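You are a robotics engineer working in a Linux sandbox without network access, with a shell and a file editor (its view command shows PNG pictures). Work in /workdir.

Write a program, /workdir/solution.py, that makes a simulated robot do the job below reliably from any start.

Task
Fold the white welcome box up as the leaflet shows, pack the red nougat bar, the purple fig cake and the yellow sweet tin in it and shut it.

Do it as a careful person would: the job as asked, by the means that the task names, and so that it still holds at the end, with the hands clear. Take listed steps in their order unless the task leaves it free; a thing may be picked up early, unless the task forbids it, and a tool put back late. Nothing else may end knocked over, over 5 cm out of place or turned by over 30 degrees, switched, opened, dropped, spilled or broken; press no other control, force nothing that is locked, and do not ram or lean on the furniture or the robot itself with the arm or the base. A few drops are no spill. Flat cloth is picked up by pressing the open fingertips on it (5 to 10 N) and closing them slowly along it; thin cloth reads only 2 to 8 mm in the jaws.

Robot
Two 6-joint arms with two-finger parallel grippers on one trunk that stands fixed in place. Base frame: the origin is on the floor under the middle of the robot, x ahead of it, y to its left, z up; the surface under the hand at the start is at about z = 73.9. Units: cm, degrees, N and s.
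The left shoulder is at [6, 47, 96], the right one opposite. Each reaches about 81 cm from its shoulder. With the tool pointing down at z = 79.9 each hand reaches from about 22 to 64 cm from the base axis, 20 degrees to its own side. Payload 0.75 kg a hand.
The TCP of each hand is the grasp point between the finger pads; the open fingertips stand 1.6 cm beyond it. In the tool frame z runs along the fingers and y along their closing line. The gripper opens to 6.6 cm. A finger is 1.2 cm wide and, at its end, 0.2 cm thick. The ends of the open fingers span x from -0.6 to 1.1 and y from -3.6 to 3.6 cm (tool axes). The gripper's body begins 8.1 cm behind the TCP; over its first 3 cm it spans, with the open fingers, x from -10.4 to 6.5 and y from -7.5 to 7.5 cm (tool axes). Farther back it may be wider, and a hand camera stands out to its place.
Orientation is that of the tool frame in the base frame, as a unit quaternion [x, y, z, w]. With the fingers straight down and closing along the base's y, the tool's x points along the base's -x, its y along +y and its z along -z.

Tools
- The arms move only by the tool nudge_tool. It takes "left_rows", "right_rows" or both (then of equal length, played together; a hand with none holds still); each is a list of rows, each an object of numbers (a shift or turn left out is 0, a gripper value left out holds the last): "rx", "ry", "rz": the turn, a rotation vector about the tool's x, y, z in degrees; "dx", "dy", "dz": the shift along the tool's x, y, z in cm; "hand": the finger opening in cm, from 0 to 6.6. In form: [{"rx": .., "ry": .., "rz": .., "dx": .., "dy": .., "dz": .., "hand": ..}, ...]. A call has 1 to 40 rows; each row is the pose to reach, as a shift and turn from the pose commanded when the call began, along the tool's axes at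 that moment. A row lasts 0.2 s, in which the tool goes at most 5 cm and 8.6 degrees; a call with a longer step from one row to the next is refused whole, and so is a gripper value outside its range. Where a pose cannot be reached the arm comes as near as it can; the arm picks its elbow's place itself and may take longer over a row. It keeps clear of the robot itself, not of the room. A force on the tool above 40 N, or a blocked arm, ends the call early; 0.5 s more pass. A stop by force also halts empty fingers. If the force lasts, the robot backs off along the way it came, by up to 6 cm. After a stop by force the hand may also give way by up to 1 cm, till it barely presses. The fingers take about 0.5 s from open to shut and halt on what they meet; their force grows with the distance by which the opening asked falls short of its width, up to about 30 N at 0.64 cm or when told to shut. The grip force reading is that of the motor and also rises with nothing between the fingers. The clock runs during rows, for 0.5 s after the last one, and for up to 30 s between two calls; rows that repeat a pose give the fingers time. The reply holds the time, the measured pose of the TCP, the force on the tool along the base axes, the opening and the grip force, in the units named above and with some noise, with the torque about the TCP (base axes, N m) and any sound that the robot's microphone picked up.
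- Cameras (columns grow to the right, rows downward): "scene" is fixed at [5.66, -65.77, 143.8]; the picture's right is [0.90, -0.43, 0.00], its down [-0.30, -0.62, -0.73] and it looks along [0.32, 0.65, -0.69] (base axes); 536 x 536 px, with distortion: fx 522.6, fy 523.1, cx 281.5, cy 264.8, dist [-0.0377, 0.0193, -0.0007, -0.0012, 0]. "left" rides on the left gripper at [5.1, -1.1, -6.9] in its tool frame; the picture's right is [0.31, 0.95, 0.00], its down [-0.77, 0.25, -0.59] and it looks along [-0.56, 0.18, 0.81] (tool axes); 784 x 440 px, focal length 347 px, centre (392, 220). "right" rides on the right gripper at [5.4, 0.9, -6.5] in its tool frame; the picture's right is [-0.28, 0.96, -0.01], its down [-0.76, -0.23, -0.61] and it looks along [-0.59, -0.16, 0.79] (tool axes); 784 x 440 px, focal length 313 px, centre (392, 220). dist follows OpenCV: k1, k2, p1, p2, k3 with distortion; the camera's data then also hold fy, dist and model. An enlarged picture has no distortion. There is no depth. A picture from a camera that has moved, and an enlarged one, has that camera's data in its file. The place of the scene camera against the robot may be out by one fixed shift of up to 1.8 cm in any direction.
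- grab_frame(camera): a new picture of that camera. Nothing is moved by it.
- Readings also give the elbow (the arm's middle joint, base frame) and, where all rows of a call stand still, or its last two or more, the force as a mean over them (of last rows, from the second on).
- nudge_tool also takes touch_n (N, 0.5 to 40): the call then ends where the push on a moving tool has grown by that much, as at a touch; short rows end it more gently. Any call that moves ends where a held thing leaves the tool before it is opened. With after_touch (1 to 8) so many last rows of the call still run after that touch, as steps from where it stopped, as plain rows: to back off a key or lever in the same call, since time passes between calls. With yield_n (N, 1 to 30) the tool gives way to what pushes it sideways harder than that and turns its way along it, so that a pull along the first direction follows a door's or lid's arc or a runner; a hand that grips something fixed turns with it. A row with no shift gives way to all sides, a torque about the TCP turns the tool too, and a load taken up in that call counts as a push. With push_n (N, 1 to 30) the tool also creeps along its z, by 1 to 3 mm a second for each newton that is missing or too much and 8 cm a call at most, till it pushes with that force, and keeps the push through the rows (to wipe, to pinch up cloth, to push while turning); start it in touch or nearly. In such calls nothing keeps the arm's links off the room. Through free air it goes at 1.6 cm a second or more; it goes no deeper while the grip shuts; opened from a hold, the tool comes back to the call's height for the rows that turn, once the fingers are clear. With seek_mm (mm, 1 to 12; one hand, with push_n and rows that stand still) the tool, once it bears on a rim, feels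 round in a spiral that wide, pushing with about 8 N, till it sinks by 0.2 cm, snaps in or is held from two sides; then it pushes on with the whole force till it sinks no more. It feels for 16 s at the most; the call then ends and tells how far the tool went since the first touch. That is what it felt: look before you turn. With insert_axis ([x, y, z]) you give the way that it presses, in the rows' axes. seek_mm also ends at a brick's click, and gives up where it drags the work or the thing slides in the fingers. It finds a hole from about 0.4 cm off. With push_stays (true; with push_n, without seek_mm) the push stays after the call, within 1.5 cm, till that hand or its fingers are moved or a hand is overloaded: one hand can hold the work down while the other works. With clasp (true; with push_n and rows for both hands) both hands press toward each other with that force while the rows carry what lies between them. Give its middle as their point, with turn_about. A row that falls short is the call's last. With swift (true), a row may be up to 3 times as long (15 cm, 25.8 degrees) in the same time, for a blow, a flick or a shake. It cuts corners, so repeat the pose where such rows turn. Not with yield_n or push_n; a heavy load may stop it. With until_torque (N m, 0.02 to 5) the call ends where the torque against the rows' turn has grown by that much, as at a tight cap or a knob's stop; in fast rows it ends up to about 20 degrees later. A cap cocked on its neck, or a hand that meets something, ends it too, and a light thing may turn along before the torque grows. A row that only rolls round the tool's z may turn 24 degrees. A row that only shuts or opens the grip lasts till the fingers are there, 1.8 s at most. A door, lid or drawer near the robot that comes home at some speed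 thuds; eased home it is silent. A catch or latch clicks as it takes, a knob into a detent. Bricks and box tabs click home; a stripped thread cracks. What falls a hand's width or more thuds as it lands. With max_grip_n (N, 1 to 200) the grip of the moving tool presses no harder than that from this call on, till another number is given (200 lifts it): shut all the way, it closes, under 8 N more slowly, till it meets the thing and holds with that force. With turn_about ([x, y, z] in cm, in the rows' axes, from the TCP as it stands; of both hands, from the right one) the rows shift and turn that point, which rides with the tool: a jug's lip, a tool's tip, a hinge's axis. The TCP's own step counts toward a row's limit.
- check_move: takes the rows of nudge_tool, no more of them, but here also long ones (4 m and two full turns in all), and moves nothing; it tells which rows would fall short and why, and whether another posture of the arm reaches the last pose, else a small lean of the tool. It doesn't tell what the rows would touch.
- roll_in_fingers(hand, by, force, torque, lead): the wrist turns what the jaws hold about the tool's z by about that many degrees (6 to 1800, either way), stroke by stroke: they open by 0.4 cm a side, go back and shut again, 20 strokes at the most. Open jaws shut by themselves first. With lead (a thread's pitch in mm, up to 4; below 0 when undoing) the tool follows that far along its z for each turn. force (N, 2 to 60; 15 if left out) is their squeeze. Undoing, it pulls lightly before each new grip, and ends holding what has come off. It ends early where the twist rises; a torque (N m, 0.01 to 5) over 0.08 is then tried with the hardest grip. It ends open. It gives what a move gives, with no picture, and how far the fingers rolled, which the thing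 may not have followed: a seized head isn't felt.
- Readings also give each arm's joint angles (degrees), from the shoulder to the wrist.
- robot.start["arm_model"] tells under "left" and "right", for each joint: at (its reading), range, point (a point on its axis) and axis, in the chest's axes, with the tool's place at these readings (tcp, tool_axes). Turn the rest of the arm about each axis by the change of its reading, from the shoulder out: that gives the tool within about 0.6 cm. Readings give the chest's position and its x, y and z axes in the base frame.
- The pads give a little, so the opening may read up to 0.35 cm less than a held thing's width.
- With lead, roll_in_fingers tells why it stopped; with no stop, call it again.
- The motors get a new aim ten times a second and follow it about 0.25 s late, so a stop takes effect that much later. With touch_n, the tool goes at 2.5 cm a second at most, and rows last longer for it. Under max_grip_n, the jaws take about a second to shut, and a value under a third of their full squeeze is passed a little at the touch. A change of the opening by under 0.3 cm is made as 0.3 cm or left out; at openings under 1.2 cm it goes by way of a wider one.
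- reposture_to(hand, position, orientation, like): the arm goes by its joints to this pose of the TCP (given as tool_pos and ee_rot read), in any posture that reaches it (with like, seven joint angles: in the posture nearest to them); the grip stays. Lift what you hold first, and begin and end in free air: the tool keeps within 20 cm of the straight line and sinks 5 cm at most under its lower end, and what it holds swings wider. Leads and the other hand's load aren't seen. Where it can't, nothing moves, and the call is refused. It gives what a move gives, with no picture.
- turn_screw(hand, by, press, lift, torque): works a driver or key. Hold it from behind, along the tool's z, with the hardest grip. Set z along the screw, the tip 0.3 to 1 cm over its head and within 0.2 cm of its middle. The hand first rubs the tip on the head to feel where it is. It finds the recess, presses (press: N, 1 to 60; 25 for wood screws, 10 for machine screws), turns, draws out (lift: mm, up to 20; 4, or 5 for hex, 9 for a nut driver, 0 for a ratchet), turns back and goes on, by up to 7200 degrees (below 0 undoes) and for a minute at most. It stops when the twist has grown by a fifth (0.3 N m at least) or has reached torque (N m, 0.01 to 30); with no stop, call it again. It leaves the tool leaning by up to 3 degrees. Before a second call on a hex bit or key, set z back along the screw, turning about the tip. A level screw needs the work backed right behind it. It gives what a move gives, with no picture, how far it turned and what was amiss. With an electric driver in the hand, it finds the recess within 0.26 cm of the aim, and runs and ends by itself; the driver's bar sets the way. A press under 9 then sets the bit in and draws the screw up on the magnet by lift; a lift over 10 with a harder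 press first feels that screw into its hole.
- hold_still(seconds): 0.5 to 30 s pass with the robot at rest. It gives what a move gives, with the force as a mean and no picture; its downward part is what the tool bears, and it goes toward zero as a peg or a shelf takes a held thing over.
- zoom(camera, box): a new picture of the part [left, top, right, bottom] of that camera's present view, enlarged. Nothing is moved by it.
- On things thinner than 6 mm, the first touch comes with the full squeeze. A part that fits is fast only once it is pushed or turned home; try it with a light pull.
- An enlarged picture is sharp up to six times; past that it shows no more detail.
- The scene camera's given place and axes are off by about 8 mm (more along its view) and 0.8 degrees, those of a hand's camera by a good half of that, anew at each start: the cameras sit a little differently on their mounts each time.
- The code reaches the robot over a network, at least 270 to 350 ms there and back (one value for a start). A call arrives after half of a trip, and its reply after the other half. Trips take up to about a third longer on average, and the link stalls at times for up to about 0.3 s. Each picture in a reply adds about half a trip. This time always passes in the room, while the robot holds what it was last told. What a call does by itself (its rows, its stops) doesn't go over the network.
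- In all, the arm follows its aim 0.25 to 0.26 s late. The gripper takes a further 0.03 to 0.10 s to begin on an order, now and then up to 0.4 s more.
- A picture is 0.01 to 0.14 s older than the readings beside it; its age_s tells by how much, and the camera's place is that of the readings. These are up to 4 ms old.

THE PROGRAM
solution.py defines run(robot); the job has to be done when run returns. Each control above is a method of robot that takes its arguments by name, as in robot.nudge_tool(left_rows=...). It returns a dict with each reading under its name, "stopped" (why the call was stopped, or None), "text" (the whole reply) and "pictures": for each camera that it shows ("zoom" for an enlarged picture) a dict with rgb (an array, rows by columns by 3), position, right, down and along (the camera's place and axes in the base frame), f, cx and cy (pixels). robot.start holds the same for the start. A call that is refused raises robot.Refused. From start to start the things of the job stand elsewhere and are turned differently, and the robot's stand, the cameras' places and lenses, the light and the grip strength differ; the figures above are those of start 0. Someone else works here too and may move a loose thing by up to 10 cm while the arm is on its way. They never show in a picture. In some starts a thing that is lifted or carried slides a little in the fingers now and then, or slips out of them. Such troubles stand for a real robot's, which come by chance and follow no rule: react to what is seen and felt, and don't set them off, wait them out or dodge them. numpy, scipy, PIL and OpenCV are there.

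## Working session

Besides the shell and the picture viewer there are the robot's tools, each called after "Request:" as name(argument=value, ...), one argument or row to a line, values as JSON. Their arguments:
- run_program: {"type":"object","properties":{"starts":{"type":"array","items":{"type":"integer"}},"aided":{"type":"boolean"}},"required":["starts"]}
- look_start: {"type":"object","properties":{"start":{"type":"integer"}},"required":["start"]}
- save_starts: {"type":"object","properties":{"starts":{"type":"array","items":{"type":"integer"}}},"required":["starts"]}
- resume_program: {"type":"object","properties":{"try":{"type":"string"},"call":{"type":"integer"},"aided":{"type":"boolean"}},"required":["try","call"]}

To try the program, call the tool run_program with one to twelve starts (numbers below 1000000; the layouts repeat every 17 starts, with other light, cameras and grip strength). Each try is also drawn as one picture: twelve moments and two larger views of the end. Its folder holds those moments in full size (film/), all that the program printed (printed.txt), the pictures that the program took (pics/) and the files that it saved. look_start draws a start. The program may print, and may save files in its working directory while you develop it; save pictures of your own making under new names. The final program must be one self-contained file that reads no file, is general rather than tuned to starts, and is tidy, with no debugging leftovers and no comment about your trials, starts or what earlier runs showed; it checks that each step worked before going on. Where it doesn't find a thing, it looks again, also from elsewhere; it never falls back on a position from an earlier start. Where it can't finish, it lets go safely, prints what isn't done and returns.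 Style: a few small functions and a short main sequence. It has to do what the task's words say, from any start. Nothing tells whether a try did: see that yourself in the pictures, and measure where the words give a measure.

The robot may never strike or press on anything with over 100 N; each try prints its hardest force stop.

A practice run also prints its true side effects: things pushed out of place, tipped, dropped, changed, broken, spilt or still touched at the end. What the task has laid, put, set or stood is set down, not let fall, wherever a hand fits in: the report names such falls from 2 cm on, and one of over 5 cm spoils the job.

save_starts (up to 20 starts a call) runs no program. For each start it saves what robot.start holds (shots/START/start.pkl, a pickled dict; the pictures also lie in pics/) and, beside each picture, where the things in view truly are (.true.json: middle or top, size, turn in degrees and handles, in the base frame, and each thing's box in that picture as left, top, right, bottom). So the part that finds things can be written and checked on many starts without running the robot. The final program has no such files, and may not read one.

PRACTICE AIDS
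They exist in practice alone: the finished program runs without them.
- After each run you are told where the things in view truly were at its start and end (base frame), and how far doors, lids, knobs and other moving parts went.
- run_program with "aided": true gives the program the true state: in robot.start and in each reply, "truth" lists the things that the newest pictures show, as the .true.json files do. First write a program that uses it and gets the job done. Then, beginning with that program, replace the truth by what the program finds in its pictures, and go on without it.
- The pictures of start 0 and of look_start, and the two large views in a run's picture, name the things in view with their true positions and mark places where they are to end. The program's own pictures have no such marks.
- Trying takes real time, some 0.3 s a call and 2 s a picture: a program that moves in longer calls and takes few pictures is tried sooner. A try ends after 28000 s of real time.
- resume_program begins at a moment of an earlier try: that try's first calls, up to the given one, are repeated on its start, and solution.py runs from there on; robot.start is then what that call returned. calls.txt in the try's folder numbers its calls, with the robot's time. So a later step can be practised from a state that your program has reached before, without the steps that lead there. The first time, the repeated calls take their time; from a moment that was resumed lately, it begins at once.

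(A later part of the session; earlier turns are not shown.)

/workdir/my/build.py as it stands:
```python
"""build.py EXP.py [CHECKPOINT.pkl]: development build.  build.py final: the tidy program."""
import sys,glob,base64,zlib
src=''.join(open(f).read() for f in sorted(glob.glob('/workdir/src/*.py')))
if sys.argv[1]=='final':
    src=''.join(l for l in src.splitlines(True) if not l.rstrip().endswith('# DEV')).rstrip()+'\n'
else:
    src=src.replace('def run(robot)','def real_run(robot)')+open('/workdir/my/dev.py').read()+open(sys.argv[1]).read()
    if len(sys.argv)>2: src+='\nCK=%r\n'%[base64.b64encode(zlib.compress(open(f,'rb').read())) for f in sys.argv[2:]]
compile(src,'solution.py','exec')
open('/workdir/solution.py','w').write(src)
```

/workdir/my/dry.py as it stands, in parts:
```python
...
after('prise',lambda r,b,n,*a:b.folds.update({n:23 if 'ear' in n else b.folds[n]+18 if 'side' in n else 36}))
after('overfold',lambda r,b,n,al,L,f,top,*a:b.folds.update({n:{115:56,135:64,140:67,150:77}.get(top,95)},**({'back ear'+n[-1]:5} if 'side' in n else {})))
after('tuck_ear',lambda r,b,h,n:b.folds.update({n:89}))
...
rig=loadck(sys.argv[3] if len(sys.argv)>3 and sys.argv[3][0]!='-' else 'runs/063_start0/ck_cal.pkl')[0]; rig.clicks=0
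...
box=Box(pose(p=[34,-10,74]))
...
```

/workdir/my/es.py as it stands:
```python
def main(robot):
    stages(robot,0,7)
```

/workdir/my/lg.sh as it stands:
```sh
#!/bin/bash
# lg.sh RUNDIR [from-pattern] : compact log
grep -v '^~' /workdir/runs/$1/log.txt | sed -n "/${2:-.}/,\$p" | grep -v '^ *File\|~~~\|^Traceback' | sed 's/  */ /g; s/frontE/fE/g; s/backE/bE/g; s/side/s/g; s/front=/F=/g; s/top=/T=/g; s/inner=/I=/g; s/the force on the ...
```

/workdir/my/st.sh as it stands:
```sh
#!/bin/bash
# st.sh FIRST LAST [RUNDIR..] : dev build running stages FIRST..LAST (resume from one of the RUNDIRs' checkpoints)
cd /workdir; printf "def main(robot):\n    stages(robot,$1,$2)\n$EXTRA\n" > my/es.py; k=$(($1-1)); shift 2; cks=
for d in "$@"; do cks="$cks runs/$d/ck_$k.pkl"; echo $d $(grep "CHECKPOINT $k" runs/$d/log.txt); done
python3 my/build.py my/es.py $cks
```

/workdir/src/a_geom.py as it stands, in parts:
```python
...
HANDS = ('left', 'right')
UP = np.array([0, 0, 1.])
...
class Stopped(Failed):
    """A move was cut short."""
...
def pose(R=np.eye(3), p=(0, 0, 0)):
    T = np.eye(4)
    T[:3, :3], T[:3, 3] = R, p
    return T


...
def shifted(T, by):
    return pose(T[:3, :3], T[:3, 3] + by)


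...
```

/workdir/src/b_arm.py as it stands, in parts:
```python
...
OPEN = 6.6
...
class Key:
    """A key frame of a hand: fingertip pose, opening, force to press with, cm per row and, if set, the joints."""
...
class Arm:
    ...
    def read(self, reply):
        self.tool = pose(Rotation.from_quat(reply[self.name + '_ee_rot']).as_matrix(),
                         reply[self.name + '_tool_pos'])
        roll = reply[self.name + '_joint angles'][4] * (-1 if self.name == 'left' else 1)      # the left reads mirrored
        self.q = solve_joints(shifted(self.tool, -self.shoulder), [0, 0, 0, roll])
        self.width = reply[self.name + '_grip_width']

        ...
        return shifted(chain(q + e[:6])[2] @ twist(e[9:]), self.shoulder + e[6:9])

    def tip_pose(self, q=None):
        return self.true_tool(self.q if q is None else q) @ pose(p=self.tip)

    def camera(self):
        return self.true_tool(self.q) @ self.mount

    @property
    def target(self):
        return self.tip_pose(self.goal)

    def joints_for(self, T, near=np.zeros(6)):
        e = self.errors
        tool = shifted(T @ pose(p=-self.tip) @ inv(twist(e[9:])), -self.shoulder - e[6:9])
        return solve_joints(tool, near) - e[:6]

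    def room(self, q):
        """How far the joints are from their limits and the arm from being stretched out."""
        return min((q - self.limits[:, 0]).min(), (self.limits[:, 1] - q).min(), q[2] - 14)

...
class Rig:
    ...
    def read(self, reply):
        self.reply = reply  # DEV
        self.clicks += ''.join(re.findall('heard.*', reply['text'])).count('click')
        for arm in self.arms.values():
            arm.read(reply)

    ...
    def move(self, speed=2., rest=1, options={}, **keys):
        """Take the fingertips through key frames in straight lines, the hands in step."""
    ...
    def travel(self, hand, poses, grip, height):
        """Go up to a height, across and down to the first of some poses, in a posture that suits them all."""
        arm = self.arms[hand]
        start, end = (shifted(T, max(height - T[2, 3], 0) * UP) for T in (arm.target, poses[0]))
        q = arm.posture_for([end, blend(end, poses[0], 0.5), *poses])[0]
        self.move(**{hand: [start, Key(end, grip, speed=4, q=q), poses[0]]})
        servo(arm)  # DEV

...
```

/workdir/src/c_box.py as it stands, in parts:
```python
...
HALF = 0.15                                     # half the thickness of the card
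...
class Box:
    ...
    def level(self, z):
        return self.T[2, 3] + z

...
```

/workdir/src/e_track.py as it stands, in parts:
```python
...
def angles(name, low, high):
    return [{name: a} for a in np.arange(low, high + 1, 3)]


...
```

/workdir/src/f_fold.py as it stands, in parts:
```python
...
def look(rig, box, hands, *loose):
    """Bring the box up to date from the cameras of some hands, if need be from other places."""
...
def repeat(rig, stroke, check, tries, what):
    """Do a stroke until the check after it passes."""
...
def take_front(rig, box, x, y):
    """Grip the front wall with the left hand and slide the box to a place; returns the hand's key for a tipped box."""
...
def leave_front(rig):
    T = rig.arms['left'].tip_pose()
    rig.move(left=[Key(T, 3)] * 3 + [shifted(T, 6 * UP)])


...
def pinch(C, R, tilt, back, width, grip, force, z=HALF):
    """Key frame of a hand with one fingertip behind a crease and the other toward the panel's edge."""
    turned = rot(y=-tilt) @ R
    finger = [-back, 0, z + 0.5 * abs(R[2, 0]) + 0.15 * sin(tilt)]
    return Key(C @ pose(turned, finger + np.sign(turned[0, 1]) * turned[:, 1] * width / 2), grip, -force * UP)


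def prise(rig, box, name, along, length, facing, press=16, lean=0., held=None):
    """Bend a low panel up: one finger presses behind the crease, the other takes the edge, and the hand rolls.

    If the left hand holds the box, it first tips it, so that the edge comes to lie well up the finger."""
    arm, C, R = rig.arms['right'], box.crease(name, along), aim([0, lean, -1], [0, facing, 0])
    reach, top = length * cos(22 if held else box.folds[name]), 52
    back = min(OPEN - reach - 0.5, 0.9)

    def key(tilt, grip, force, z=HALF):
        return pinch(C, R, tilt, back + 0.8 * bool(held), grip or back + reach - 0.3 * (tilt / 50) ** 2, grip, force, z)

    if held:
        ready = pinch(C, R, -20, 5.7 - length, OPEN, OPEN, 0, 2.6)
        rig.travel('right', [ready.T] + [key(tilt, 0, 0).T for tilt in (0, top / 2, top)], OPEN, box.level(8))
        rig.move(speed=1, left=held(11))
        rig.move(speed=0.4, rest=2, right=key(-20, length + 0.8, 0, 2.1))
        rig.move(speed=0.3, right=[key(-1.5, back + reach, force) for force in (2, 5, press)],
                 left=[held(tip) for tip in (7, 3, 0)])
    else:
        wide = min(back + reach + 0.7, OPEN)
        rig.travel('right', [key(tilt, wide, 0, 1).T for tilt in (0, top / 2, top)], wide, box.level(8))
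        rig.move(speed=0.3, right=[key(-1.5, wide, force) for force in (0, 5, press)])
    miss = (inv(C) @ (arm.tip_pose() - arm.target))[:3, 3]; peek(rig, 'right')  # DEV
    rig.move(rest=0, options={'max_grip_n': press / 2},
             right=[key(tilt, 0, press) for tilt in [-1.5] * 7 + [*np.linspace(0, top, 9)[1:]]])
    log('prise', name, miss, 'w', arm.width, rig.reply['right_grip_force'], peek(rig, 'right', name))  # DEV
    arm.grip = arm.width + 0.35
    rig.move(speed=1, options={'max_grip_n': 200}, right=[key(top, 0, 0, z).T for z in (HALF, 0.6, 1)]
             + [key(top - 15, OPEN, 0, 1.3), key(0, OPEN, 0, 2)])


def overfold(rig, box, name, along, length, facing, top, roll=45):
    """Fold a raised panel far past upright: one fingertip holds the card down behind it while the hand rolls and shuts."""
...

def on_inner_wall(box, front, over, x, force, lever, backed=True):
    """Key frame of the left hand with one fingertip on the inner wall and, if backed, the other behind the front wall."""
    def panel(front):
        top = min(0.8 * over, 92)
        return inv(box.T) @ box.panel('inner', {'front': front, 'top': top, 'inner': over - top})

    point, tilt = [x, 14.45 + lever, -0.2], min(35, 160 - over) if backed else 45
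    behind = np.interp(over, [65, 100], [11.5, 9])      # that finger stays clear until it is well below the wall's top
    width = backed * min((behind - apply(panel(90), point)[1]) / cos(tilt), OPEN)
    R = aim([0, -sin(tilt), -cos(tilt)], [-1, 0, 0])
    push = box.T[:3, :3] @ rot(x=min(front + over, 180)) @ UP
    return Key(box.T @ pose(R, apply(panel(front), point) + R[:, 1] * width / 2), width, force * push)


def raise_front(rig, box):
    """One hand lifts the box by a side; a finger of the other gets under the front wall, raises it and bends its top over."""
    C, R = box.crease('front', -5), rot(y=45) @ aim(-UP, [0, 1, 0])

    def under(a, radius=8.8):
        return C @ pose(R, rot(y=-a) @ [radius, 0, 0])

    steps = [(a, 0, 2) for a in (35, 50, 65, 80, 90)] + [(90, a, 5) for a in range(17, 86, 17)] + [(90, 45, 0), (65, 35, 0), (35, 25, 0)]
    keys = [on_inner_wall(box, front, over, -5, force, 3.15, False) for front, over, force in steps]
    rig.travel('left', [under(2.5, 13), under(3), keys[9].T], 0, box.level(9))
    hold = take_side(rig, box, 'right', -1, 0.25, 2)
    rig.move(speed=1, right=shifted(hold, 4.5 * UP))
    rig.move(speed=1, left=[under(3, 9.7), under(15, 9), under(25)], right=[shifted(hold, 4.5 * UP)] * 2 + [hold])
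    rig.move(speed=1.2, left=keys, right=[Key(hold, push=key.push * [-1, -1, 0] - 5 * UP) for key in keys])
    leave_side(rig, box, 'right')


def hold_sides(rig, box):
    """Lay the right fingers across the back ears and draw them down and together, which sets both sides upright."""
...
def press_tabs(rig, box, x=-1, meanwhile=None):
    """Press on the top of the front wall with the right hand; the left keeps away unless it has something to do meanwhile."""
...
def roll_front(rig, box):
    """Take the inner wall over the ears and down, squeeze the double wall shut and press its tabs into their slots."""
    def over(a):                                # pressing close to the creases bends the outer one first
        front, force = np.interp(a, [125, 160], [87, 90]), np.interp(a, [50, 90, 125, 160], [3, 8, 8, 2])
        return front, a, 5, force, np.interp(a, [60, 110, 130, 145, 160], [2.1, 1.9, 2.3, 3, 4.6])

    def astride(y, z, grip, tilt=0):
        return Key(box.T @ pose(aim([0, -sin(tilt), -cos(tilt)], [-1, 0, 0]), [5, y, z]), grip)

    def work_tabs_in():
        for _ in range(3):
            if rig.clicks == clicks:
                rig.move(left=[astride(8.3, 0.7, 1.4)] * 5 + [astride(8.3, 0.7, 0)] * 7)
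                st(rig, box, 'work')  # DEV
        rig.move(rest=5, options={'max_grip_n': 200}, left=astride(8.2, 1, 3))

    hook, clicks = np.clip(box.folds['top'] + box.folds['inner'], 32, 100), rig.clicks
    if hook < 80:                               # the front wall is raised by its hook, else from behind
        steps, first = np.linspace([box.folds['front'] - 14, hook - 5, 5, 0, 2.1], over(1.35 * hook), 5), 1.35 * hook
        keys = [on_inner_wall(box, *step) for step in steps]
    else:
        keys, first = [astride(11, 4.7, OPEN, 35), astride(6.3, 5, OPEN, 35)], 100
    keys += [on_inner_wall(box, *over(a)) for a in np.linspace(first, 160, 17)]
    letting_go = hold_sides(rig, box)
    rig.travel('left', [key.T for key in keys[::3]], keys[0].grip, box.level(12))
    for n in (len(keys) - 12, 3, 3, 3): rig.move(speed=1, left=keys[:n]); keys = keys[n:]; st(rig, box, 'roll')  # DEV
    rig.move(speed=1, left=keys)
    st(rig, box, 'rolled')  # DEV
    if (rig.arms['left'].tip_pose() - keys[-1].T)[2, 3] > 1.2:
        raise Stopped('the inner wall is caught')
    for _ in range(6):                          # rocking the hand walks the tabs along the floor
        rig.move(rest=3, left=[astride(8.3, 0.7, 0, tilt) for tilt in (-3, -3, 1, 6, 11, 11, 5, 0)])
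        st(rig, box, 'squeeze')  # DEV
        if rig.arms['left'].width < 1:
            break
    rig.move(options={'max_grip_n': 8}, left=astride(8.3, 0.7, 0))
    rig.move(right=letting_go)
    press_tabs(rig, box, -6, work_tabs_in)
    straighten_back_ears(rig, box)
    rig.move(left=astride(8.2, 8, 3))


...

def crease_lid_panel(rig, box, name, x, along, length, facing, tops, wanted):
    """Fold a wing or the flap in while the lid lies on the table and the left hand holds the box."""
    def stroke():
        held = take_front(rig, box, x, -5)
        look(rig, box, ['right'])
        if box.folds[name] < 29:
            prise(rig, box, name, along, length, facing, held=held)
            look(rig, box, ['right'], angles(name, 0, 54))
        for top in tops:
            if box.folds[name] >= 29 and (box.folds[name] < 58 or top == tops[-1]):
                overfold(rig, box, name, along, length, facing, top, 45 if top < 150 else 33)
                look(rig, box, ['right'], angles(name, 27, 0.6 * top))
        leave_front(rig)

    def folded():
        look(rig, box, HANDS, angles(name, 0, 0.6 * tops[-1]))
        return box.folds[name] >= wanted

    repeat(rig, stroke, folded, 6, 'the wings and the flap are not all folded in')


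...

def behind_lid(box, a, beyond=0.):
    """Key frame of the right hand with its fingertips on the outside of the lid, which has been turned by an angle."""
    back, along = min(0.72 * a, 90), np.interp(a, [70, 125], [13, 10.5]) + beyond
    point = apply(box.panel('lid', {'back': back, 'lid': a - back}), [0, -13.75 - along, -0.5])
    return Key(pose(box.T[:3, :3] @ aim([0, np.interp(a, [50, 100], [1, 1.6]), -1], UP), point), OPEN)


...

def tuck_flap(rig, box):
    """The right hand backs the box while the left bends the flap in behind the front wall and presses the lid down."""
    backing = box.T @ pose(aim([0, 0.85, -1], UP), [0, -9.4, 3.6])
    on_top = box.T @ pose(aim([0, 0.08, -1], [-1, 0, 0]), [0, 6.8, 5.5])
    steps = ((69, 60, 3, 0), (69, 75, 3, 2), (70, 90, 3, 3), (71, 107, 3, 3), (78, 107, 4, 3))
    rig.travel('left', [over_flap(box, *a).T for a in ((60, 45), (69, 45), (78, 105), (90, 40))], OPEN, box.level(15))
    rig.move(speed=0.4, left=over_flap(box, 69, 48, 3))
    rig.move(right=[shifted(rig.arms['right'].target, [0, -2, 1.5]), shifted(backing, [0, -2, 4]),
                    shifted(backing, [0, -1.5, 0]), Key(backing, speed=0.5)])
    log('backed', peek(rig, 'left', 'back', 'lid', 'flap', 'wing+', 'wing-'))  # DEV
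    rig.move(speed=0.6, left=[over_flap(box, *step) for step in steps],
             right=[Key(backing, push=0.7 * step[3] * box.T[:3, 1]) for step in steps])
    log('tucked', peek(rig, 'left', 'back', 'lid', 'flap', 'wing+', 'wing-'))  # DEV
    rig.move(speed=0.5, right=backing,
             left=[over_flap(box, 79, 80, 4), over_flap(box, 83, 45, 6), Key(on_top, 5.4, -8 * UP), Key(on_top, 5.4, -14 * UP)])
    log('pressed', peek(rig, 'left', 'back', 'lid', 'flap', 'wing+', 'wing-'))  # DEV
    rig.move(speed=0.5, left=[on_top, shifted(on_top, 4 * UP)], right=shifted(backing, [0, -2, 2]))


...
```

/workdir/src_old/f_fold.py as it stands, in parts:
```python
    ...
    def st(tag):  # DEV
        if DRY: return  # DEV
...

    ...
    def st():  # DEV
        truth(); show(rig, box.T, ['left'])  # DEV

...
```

```bash
cd /workdir && python3 - <<'E'
p='src/f_fold.py'; s=open(p).read()
def R(a,b):
    global s
    assert s.count(a)==1,(a,s.count(a)); s=s.replace(a,b)
R("def on_inner_wall(box, front, over, x, force, lever, backed=True):","def on_inner_wall(box, front, over, x, force, backed=True):")
R("point, tilt = [x, 14.45 + lever, -0.2], min(35, 160 - over) if backed else 45","point, tilt = [x, np.interp(over, [120, 160], [17.6, 19]), -0.2], min(35, 0.8 * (160 - over)) if backed else 45")
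R("top = min(0.8 * over, 92)","top = min(0.8 * over, 84)")
R("on_inner_wall(box, front, over, -5, force, 3.15, False)","on_inner_wall(box, front, over, -5, force, False)")
R('''    def over(a):                                # pressing close to the creases bends the outer one first
        front, force = np.interp(a, [125, 160], [87, 90]), np.interp(a, [50, 90, 125, 160], [3, 8, 8, 2])
        return front, a, 5, force, np.interp(a, [60, 110, 130, 145, 160], [2.1, 1.9, 2.3, 3, 4.6])
''','''    def over(a):                                # the front wall must not bear on the ears while the inner one passes them
        return np.interp(a, [45, 80, 125, 160], [88, 85, 85, 89]), a, 5, min(3, (180 - a) / 20)
''')
a=s.index("    if hook < 80: "); b=s.index("    st(rig, box, 'rolled')")
s=s[:a]+'''    if hook < 70:                               # the front wall is raised by its hook, else from behind
        steps = np.linspace([box.folds['front'] - 10, hook - 5, 5, 0], over(1.35 * hook), 5)
        keys = [on_inner_wall(box, *step) for step in [*steps, *map(over, np.linspace(1.35 * hook, 105, 8))]]
        keys.insert(0, Key(shifted(keys[0].T, [0, 2.5, 0]), keys[0].grip))
    else:
        keys = [astride(11, 4.7, OPEN, 35), astride(6, 5, OPEN, 35), on_inner_wall(box, 90, 105, 5, 0)]
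    letting_go = hold_sides(rig, box)
    rig.travel('left', [key.T for key in keys[::3]] + [astride(8, 1, 0).T], keys[0].grip, box.level(12))
    rig.move(speed=1, left=keys)
    st(rig, box, 'roll')  # DEV
    rig.move(right=letting_go)                  # the sides must give, for the inner wall to pass between them
    st(rig, box, 'roll')  # DEV
    keys = [on_inner_wall(box, *over(a)) for a in range(110, 161, 5)]
    rig.move(speed=1, left=keys)
'''+s[b:]
R('''    rig.move(right=letting_go)
    press_tabs(rig, box, -6''','''    press_tabs(rig, box, -6''')
R("np.clip(box.folds['top'] + box.folds['inner'], 32, 100), rig.clicks","max(box.folds['top'] + box.folds['inner'], 32), rig.clicks")
# prise
R('''    back = min(OPEN - reach - 0.5, 0.9)

    def key(tilt, grip, force, z=HALF):
        return pinch(C, R, tilt, back + 0.8 * bool(held), grip or back + reach - 0.3 * (tilt / 50) ** 2, grip, force, z)
''','''    back = min(OPEN - reach - 0.5, 0.9)
    least = (reach - 0.15) * (box.folds[name] > 11)     # keeps the fingertip out of the crease

    def key(tilt, grip, force, z=HALF):
        return pinch(C, R, tilt, back + 0.8 * bool(held), grip or back + reach - 0.3 * (tilt / 50) ** 2, grip or least, force, z)
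''')
R('''    rig.move(speed=1, options={'max_grip_n': 200}, right=[key(top, 0, 0, z).T for z in (HALF, 0.6, 1)]
             + [key(top - 15, OPEN, 0, 1.3), key(0, OPEN, 0, 2)])''','''    eased = key(top, 0, 0).T
    rig.move(speed=1, rest=10, options={'max_grip_n': 200},
             right=[shifted(eased @ pose(p=[0, 0, -out]), 0.4 * out * UP) for out in (0, 0.5, 0.9)]
             + [key(top - 15, OPEN, 0, 1.3), key(0, OPEN, 0, 1.6)])''')
a=s.index("def crease_lid_panel"); b=s.index("def behind_lid")
s=s[:a]+'''def crease_lid_panel(rig, box, name, top, wanted):
    """Fold a wing or the flap in while the lid lies on the table and the left hand holds the box."""
    x, *crease = {'wing+': (32, -23, 4.43, -1), 'wing-': (40.5, -23, 4.43, 1), 'flap': (36, 0, 4.27, -1)}[name]

    def stroke():
        held = take_front(rig, box, x, -5)
        look(rig, box, ['right'])
        if box.folds[name] < 29:
            prise(rig, box, name, *crease, held=held)
            look(rig, box, ['right'], angles(name, 0, 54))
        if box.folds[name] >= 29:
            overfold(rig, box, name, *crease, top, 45 if top < 150 else 33)
        leave_front(rig)

    def folded():
        look(rig, box, HANDS, angles(name, 0, 0.62 * top))
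        return box.folds[name] >= wanted

    repeat(rig, stroke, folded, 6, 'the wings and the flap are not all folded in')


def crease_lid(rig, box):
    for name, top, wanted in (('wing+', 140, 65), ('flap', 106, 42), ('wing-', 140, 65), ('wing-', 176, 90), ('wing+', 176, 90)):
        crease_lid_panel(rig, box, name, top, wanted)


'''+s[b:]
R('''        tuck_flap(rig, box)

''','''        if rig.arms['right'].lag[2] > 1.5:
            raise Stopped('the lid is caught')
        tuck_flap(rig, box)

''')
R("if (rig.arms['left'].tip_pose() - keys[-1].T)[2, 3] > 1.2:","if rig.arms['left'].lag[2] > 1.2:")
R("    keys = [on_inner_wall(box, *over(a)) for a in range(110, 161, 5)]\n    rig.move(speed=1, left=keys)\n","    rig.move(speed=1, left=[on_inner_wall(box, *over(a)) for a in range(110, 161, 5)])\n")
open(p,'w').write(s)
p='src/b_arm.py'; s=open(p).read()
R('''    def joints_for(''','''    @property
    def lag(self):
        return (self.tip_pose() - self.target)[:3, 3]

    def joints_for(''')
open(p,'w').write(s)
E
sed -i "s/{115:56,135:64,140:67,150:77}/{106:56,135:64,140:81,150:77}/" my/dry.py; python3 my/dry.py 1 5 | awk '!s[$0]++' | grep -v 'inner $\|body=2\|table=1.[5-9]' ; my/st.sh 0 7;  W=140 my/lg.sh 072_start12 | grep -B2 -A3 40N | cut -c1-120; W=140 my/lg.sh 072_start7 | grep -B2 -A3 40N | cut -c1-120
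```

```text
-- fold the sides up 6
fold_sides>fold_side>prise>travel r 11 leaf=2.0 
fold_sides>fold_side>prise r 7 leaf=1.4 
fold_sides>fold_side>prise r 24 table=2.0 leaf=1.7 body=1.9floor 
fold_sides>fold_side>prise r 30 table=2.0 body=1.9floor 
fold_sides>fold_side>prise>travel r 11 leaf=2.1 
fold_sides>fold_side>overfold>travel r 13 fing=0.5side+ 
fold_sides>fold_side>prise r 16 table=2.0 body=1.9floor 
fold_sides>fold_side>prise r 24 table=2.0 body=1.9floor 
fold_sides>fold_side>overfold>travel r 13 fing=0.5side- 
fold_sides>fold_side>overfold r 21 table=2.2 body=1.0side+ 
fold_sides>fold_side>overfold r 18 table=2.1 body=1.0side+ right room=8 [ 41.  62.  55.  33.  99. -53.] 
-- fold the ears in 227
fold_ears>fold_ear>tuck_ear>travel r 20 plat=2.1 fing=0.2side- 
fold_ears>fold_ear>tuck_ear>travel l 20 plat=2.1 fing=0.2side- 
fold_ears>fold_ear>tuck_ear>travel r 20 leaf=1.6 fing=0.2side+ right room=7 [  30.   37.   91.   24.   51. -168.] 
fold_ears>fold_ear>tuck_ear r 26  right room=7 [  30.   35.   94.   25.   50. -168.] 
fold_ears>fold_ear>tuck_ear>travel l 20 ball=0.2 leaf=1.6 fing=0.2side+ 
fold_ears>fold_ear>tuck_ear l 26 ball=0.3 
fold_ears>fold_ear>tuck_ear l 15 ball=1.6 
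-- roll the front wall over 345
fold_front>raise_front>take_side>travel r 33 plat=1.8 
fold_front>raise_front>take_side r 6 plat=2.1 
fold_front>raise_front>leave_side r 8 plat=1.8 
fold_front>place>slide>look>withdraw>travel r 11 hands=1.6 
fold_front>roll_front>press_tabs r 28 hands=2.0 plat=2.1 
fold_front>roll_front>press_tabs r 11 hands=2.0 plat=2.1 
-- fold the wings and the flap in 514
crease_lid>crease_lid_panel>prise>travel r 11 leaf=1.0 fing=0.5wing+ 
crease_lid>crease_lid_panel>prise r 5 leaf=1.3 
crease_lid>crease_lid_panel>overfold>travel r 11 fing=0.5wing+ 
crease_lid>crease_lid_panel>prise>travel r 20 fing=0.5flap 
crease_lid>crease_lid_panel>overfold>travel r 19 fing=0.5flap 
crease_lid>crease_lid_panel>prise>travel r 11 fing=0.5wing- 
crease_lid>crease_lid_panel>overfold>travel r 10 fing=0.5wing- 
crease_lid>crease_lid_panel>overfold r 26 body=1.2wing+ 
crease_lid>crease_lid_panel>overfold r 25 body=1.2wing+ 
crease_lid>crease_lid_panel>overfold>travel r 10 fing=0.5wing+ 
crease_lid>crease_lid_panel>overfold r 32 body=0.4wing- 
crease_lid>crease_lid_panel>overfold r 28 body=0.4wing- 
-- raise the back wall and the lid 769
raise_lid>take_side>travel l 34 body=1.6top fing=0.5floor 
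raise_lid>take_side l 6 body=1.6top 
raise_lid>travel r 33 table=0.9 
raise_lid rl 14 table=0.5 body=1.2top 
raise_lid>leave_side l 8 body=1.4top 
time [835.5999999999998]
CHECKPOINT 0 call 171 time 382.7
 see #177 0.99 [33.08 -13.86] 0.1 err [0.8 -0.3] 
 !! 182 stopped in row 16 (right hand): 40N
 !! STOPPED 
 prise(rig, box, ear, sign * 10.9, 5.66, sign, 14, 0.25 * sign)
 see #189 0.88 [32.82 -9.25] -5.3 err [0.8 -0.3] s+=44/1 bE+=-15/23
 see #243 0.90 [33.6 -15.5] -2.0 err [-0.3 -0.4] s+=77 bE+=5
 see #249 0.93 [37.53 -13.82] -2.7 err [-0.3 -0.4] 
 !! 254 stopped in row 16 (right hand): 40N
 !! STOPPED 
 prise(rig, box, ear, sign * 10.9, 5.66, sign, 14, 0.25 * sign)
 see #261 0.93 [38.12 -12.43] -2.3 err [-0.3 -0.4] s-=-1 bE-=57/24
```

```bash
cd /workdir && wc -l src/* && cat my/st.sh my/lg.sh
```

```text
   89 src/a_geom.py
  261 src/b_arm.py
  112 src/c_box.py
  154 src/d_see.py
  158 src/e_track.py
  515 src/f_fold.py
  142 src/g_sweets.py
  124 src/h_main.py
 1555 total
#!/bin/bash
# st.sh FIRST LAST [RUNDIR..] : dev build running stages FIRST..LAST (resume from one of the RUNDIRs' checkpoints)
cd /workdir; printf "def main(robot):\n    stages(robot,$1,$2)\n$EXTRA\n" > my/es.py; k=$(($1-1)); shift 2; cks=
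for d in "$@"; do cks="$cks runs/$d/ck_$k.pkl"; echo $d $(grep "CHECKPOINT $k" runs/$d/log.txt); done
python3 my/build.py my/es.py $cks
#!/bin/bash
# lg.sh RUNDIR [from-pattern] : compact log
grep -v '^~' /workdir/runs/$1/log.txt | sed -n "/${2:-.}/,\$p" | grep -v '^ *File\|~~~\|^Traceback' | sed 's/  */ /g; s/frontE/fE/g; s/backE/bE/g; s/side/s/g; s/front=/F=/g; s/top=/T=/g; s/inner=/I=/g; s/the force on the tool passed its limit.*/40N/; s/\[ /[/g; s/ \]/]/g' | cut -c1-${W:-170}
```

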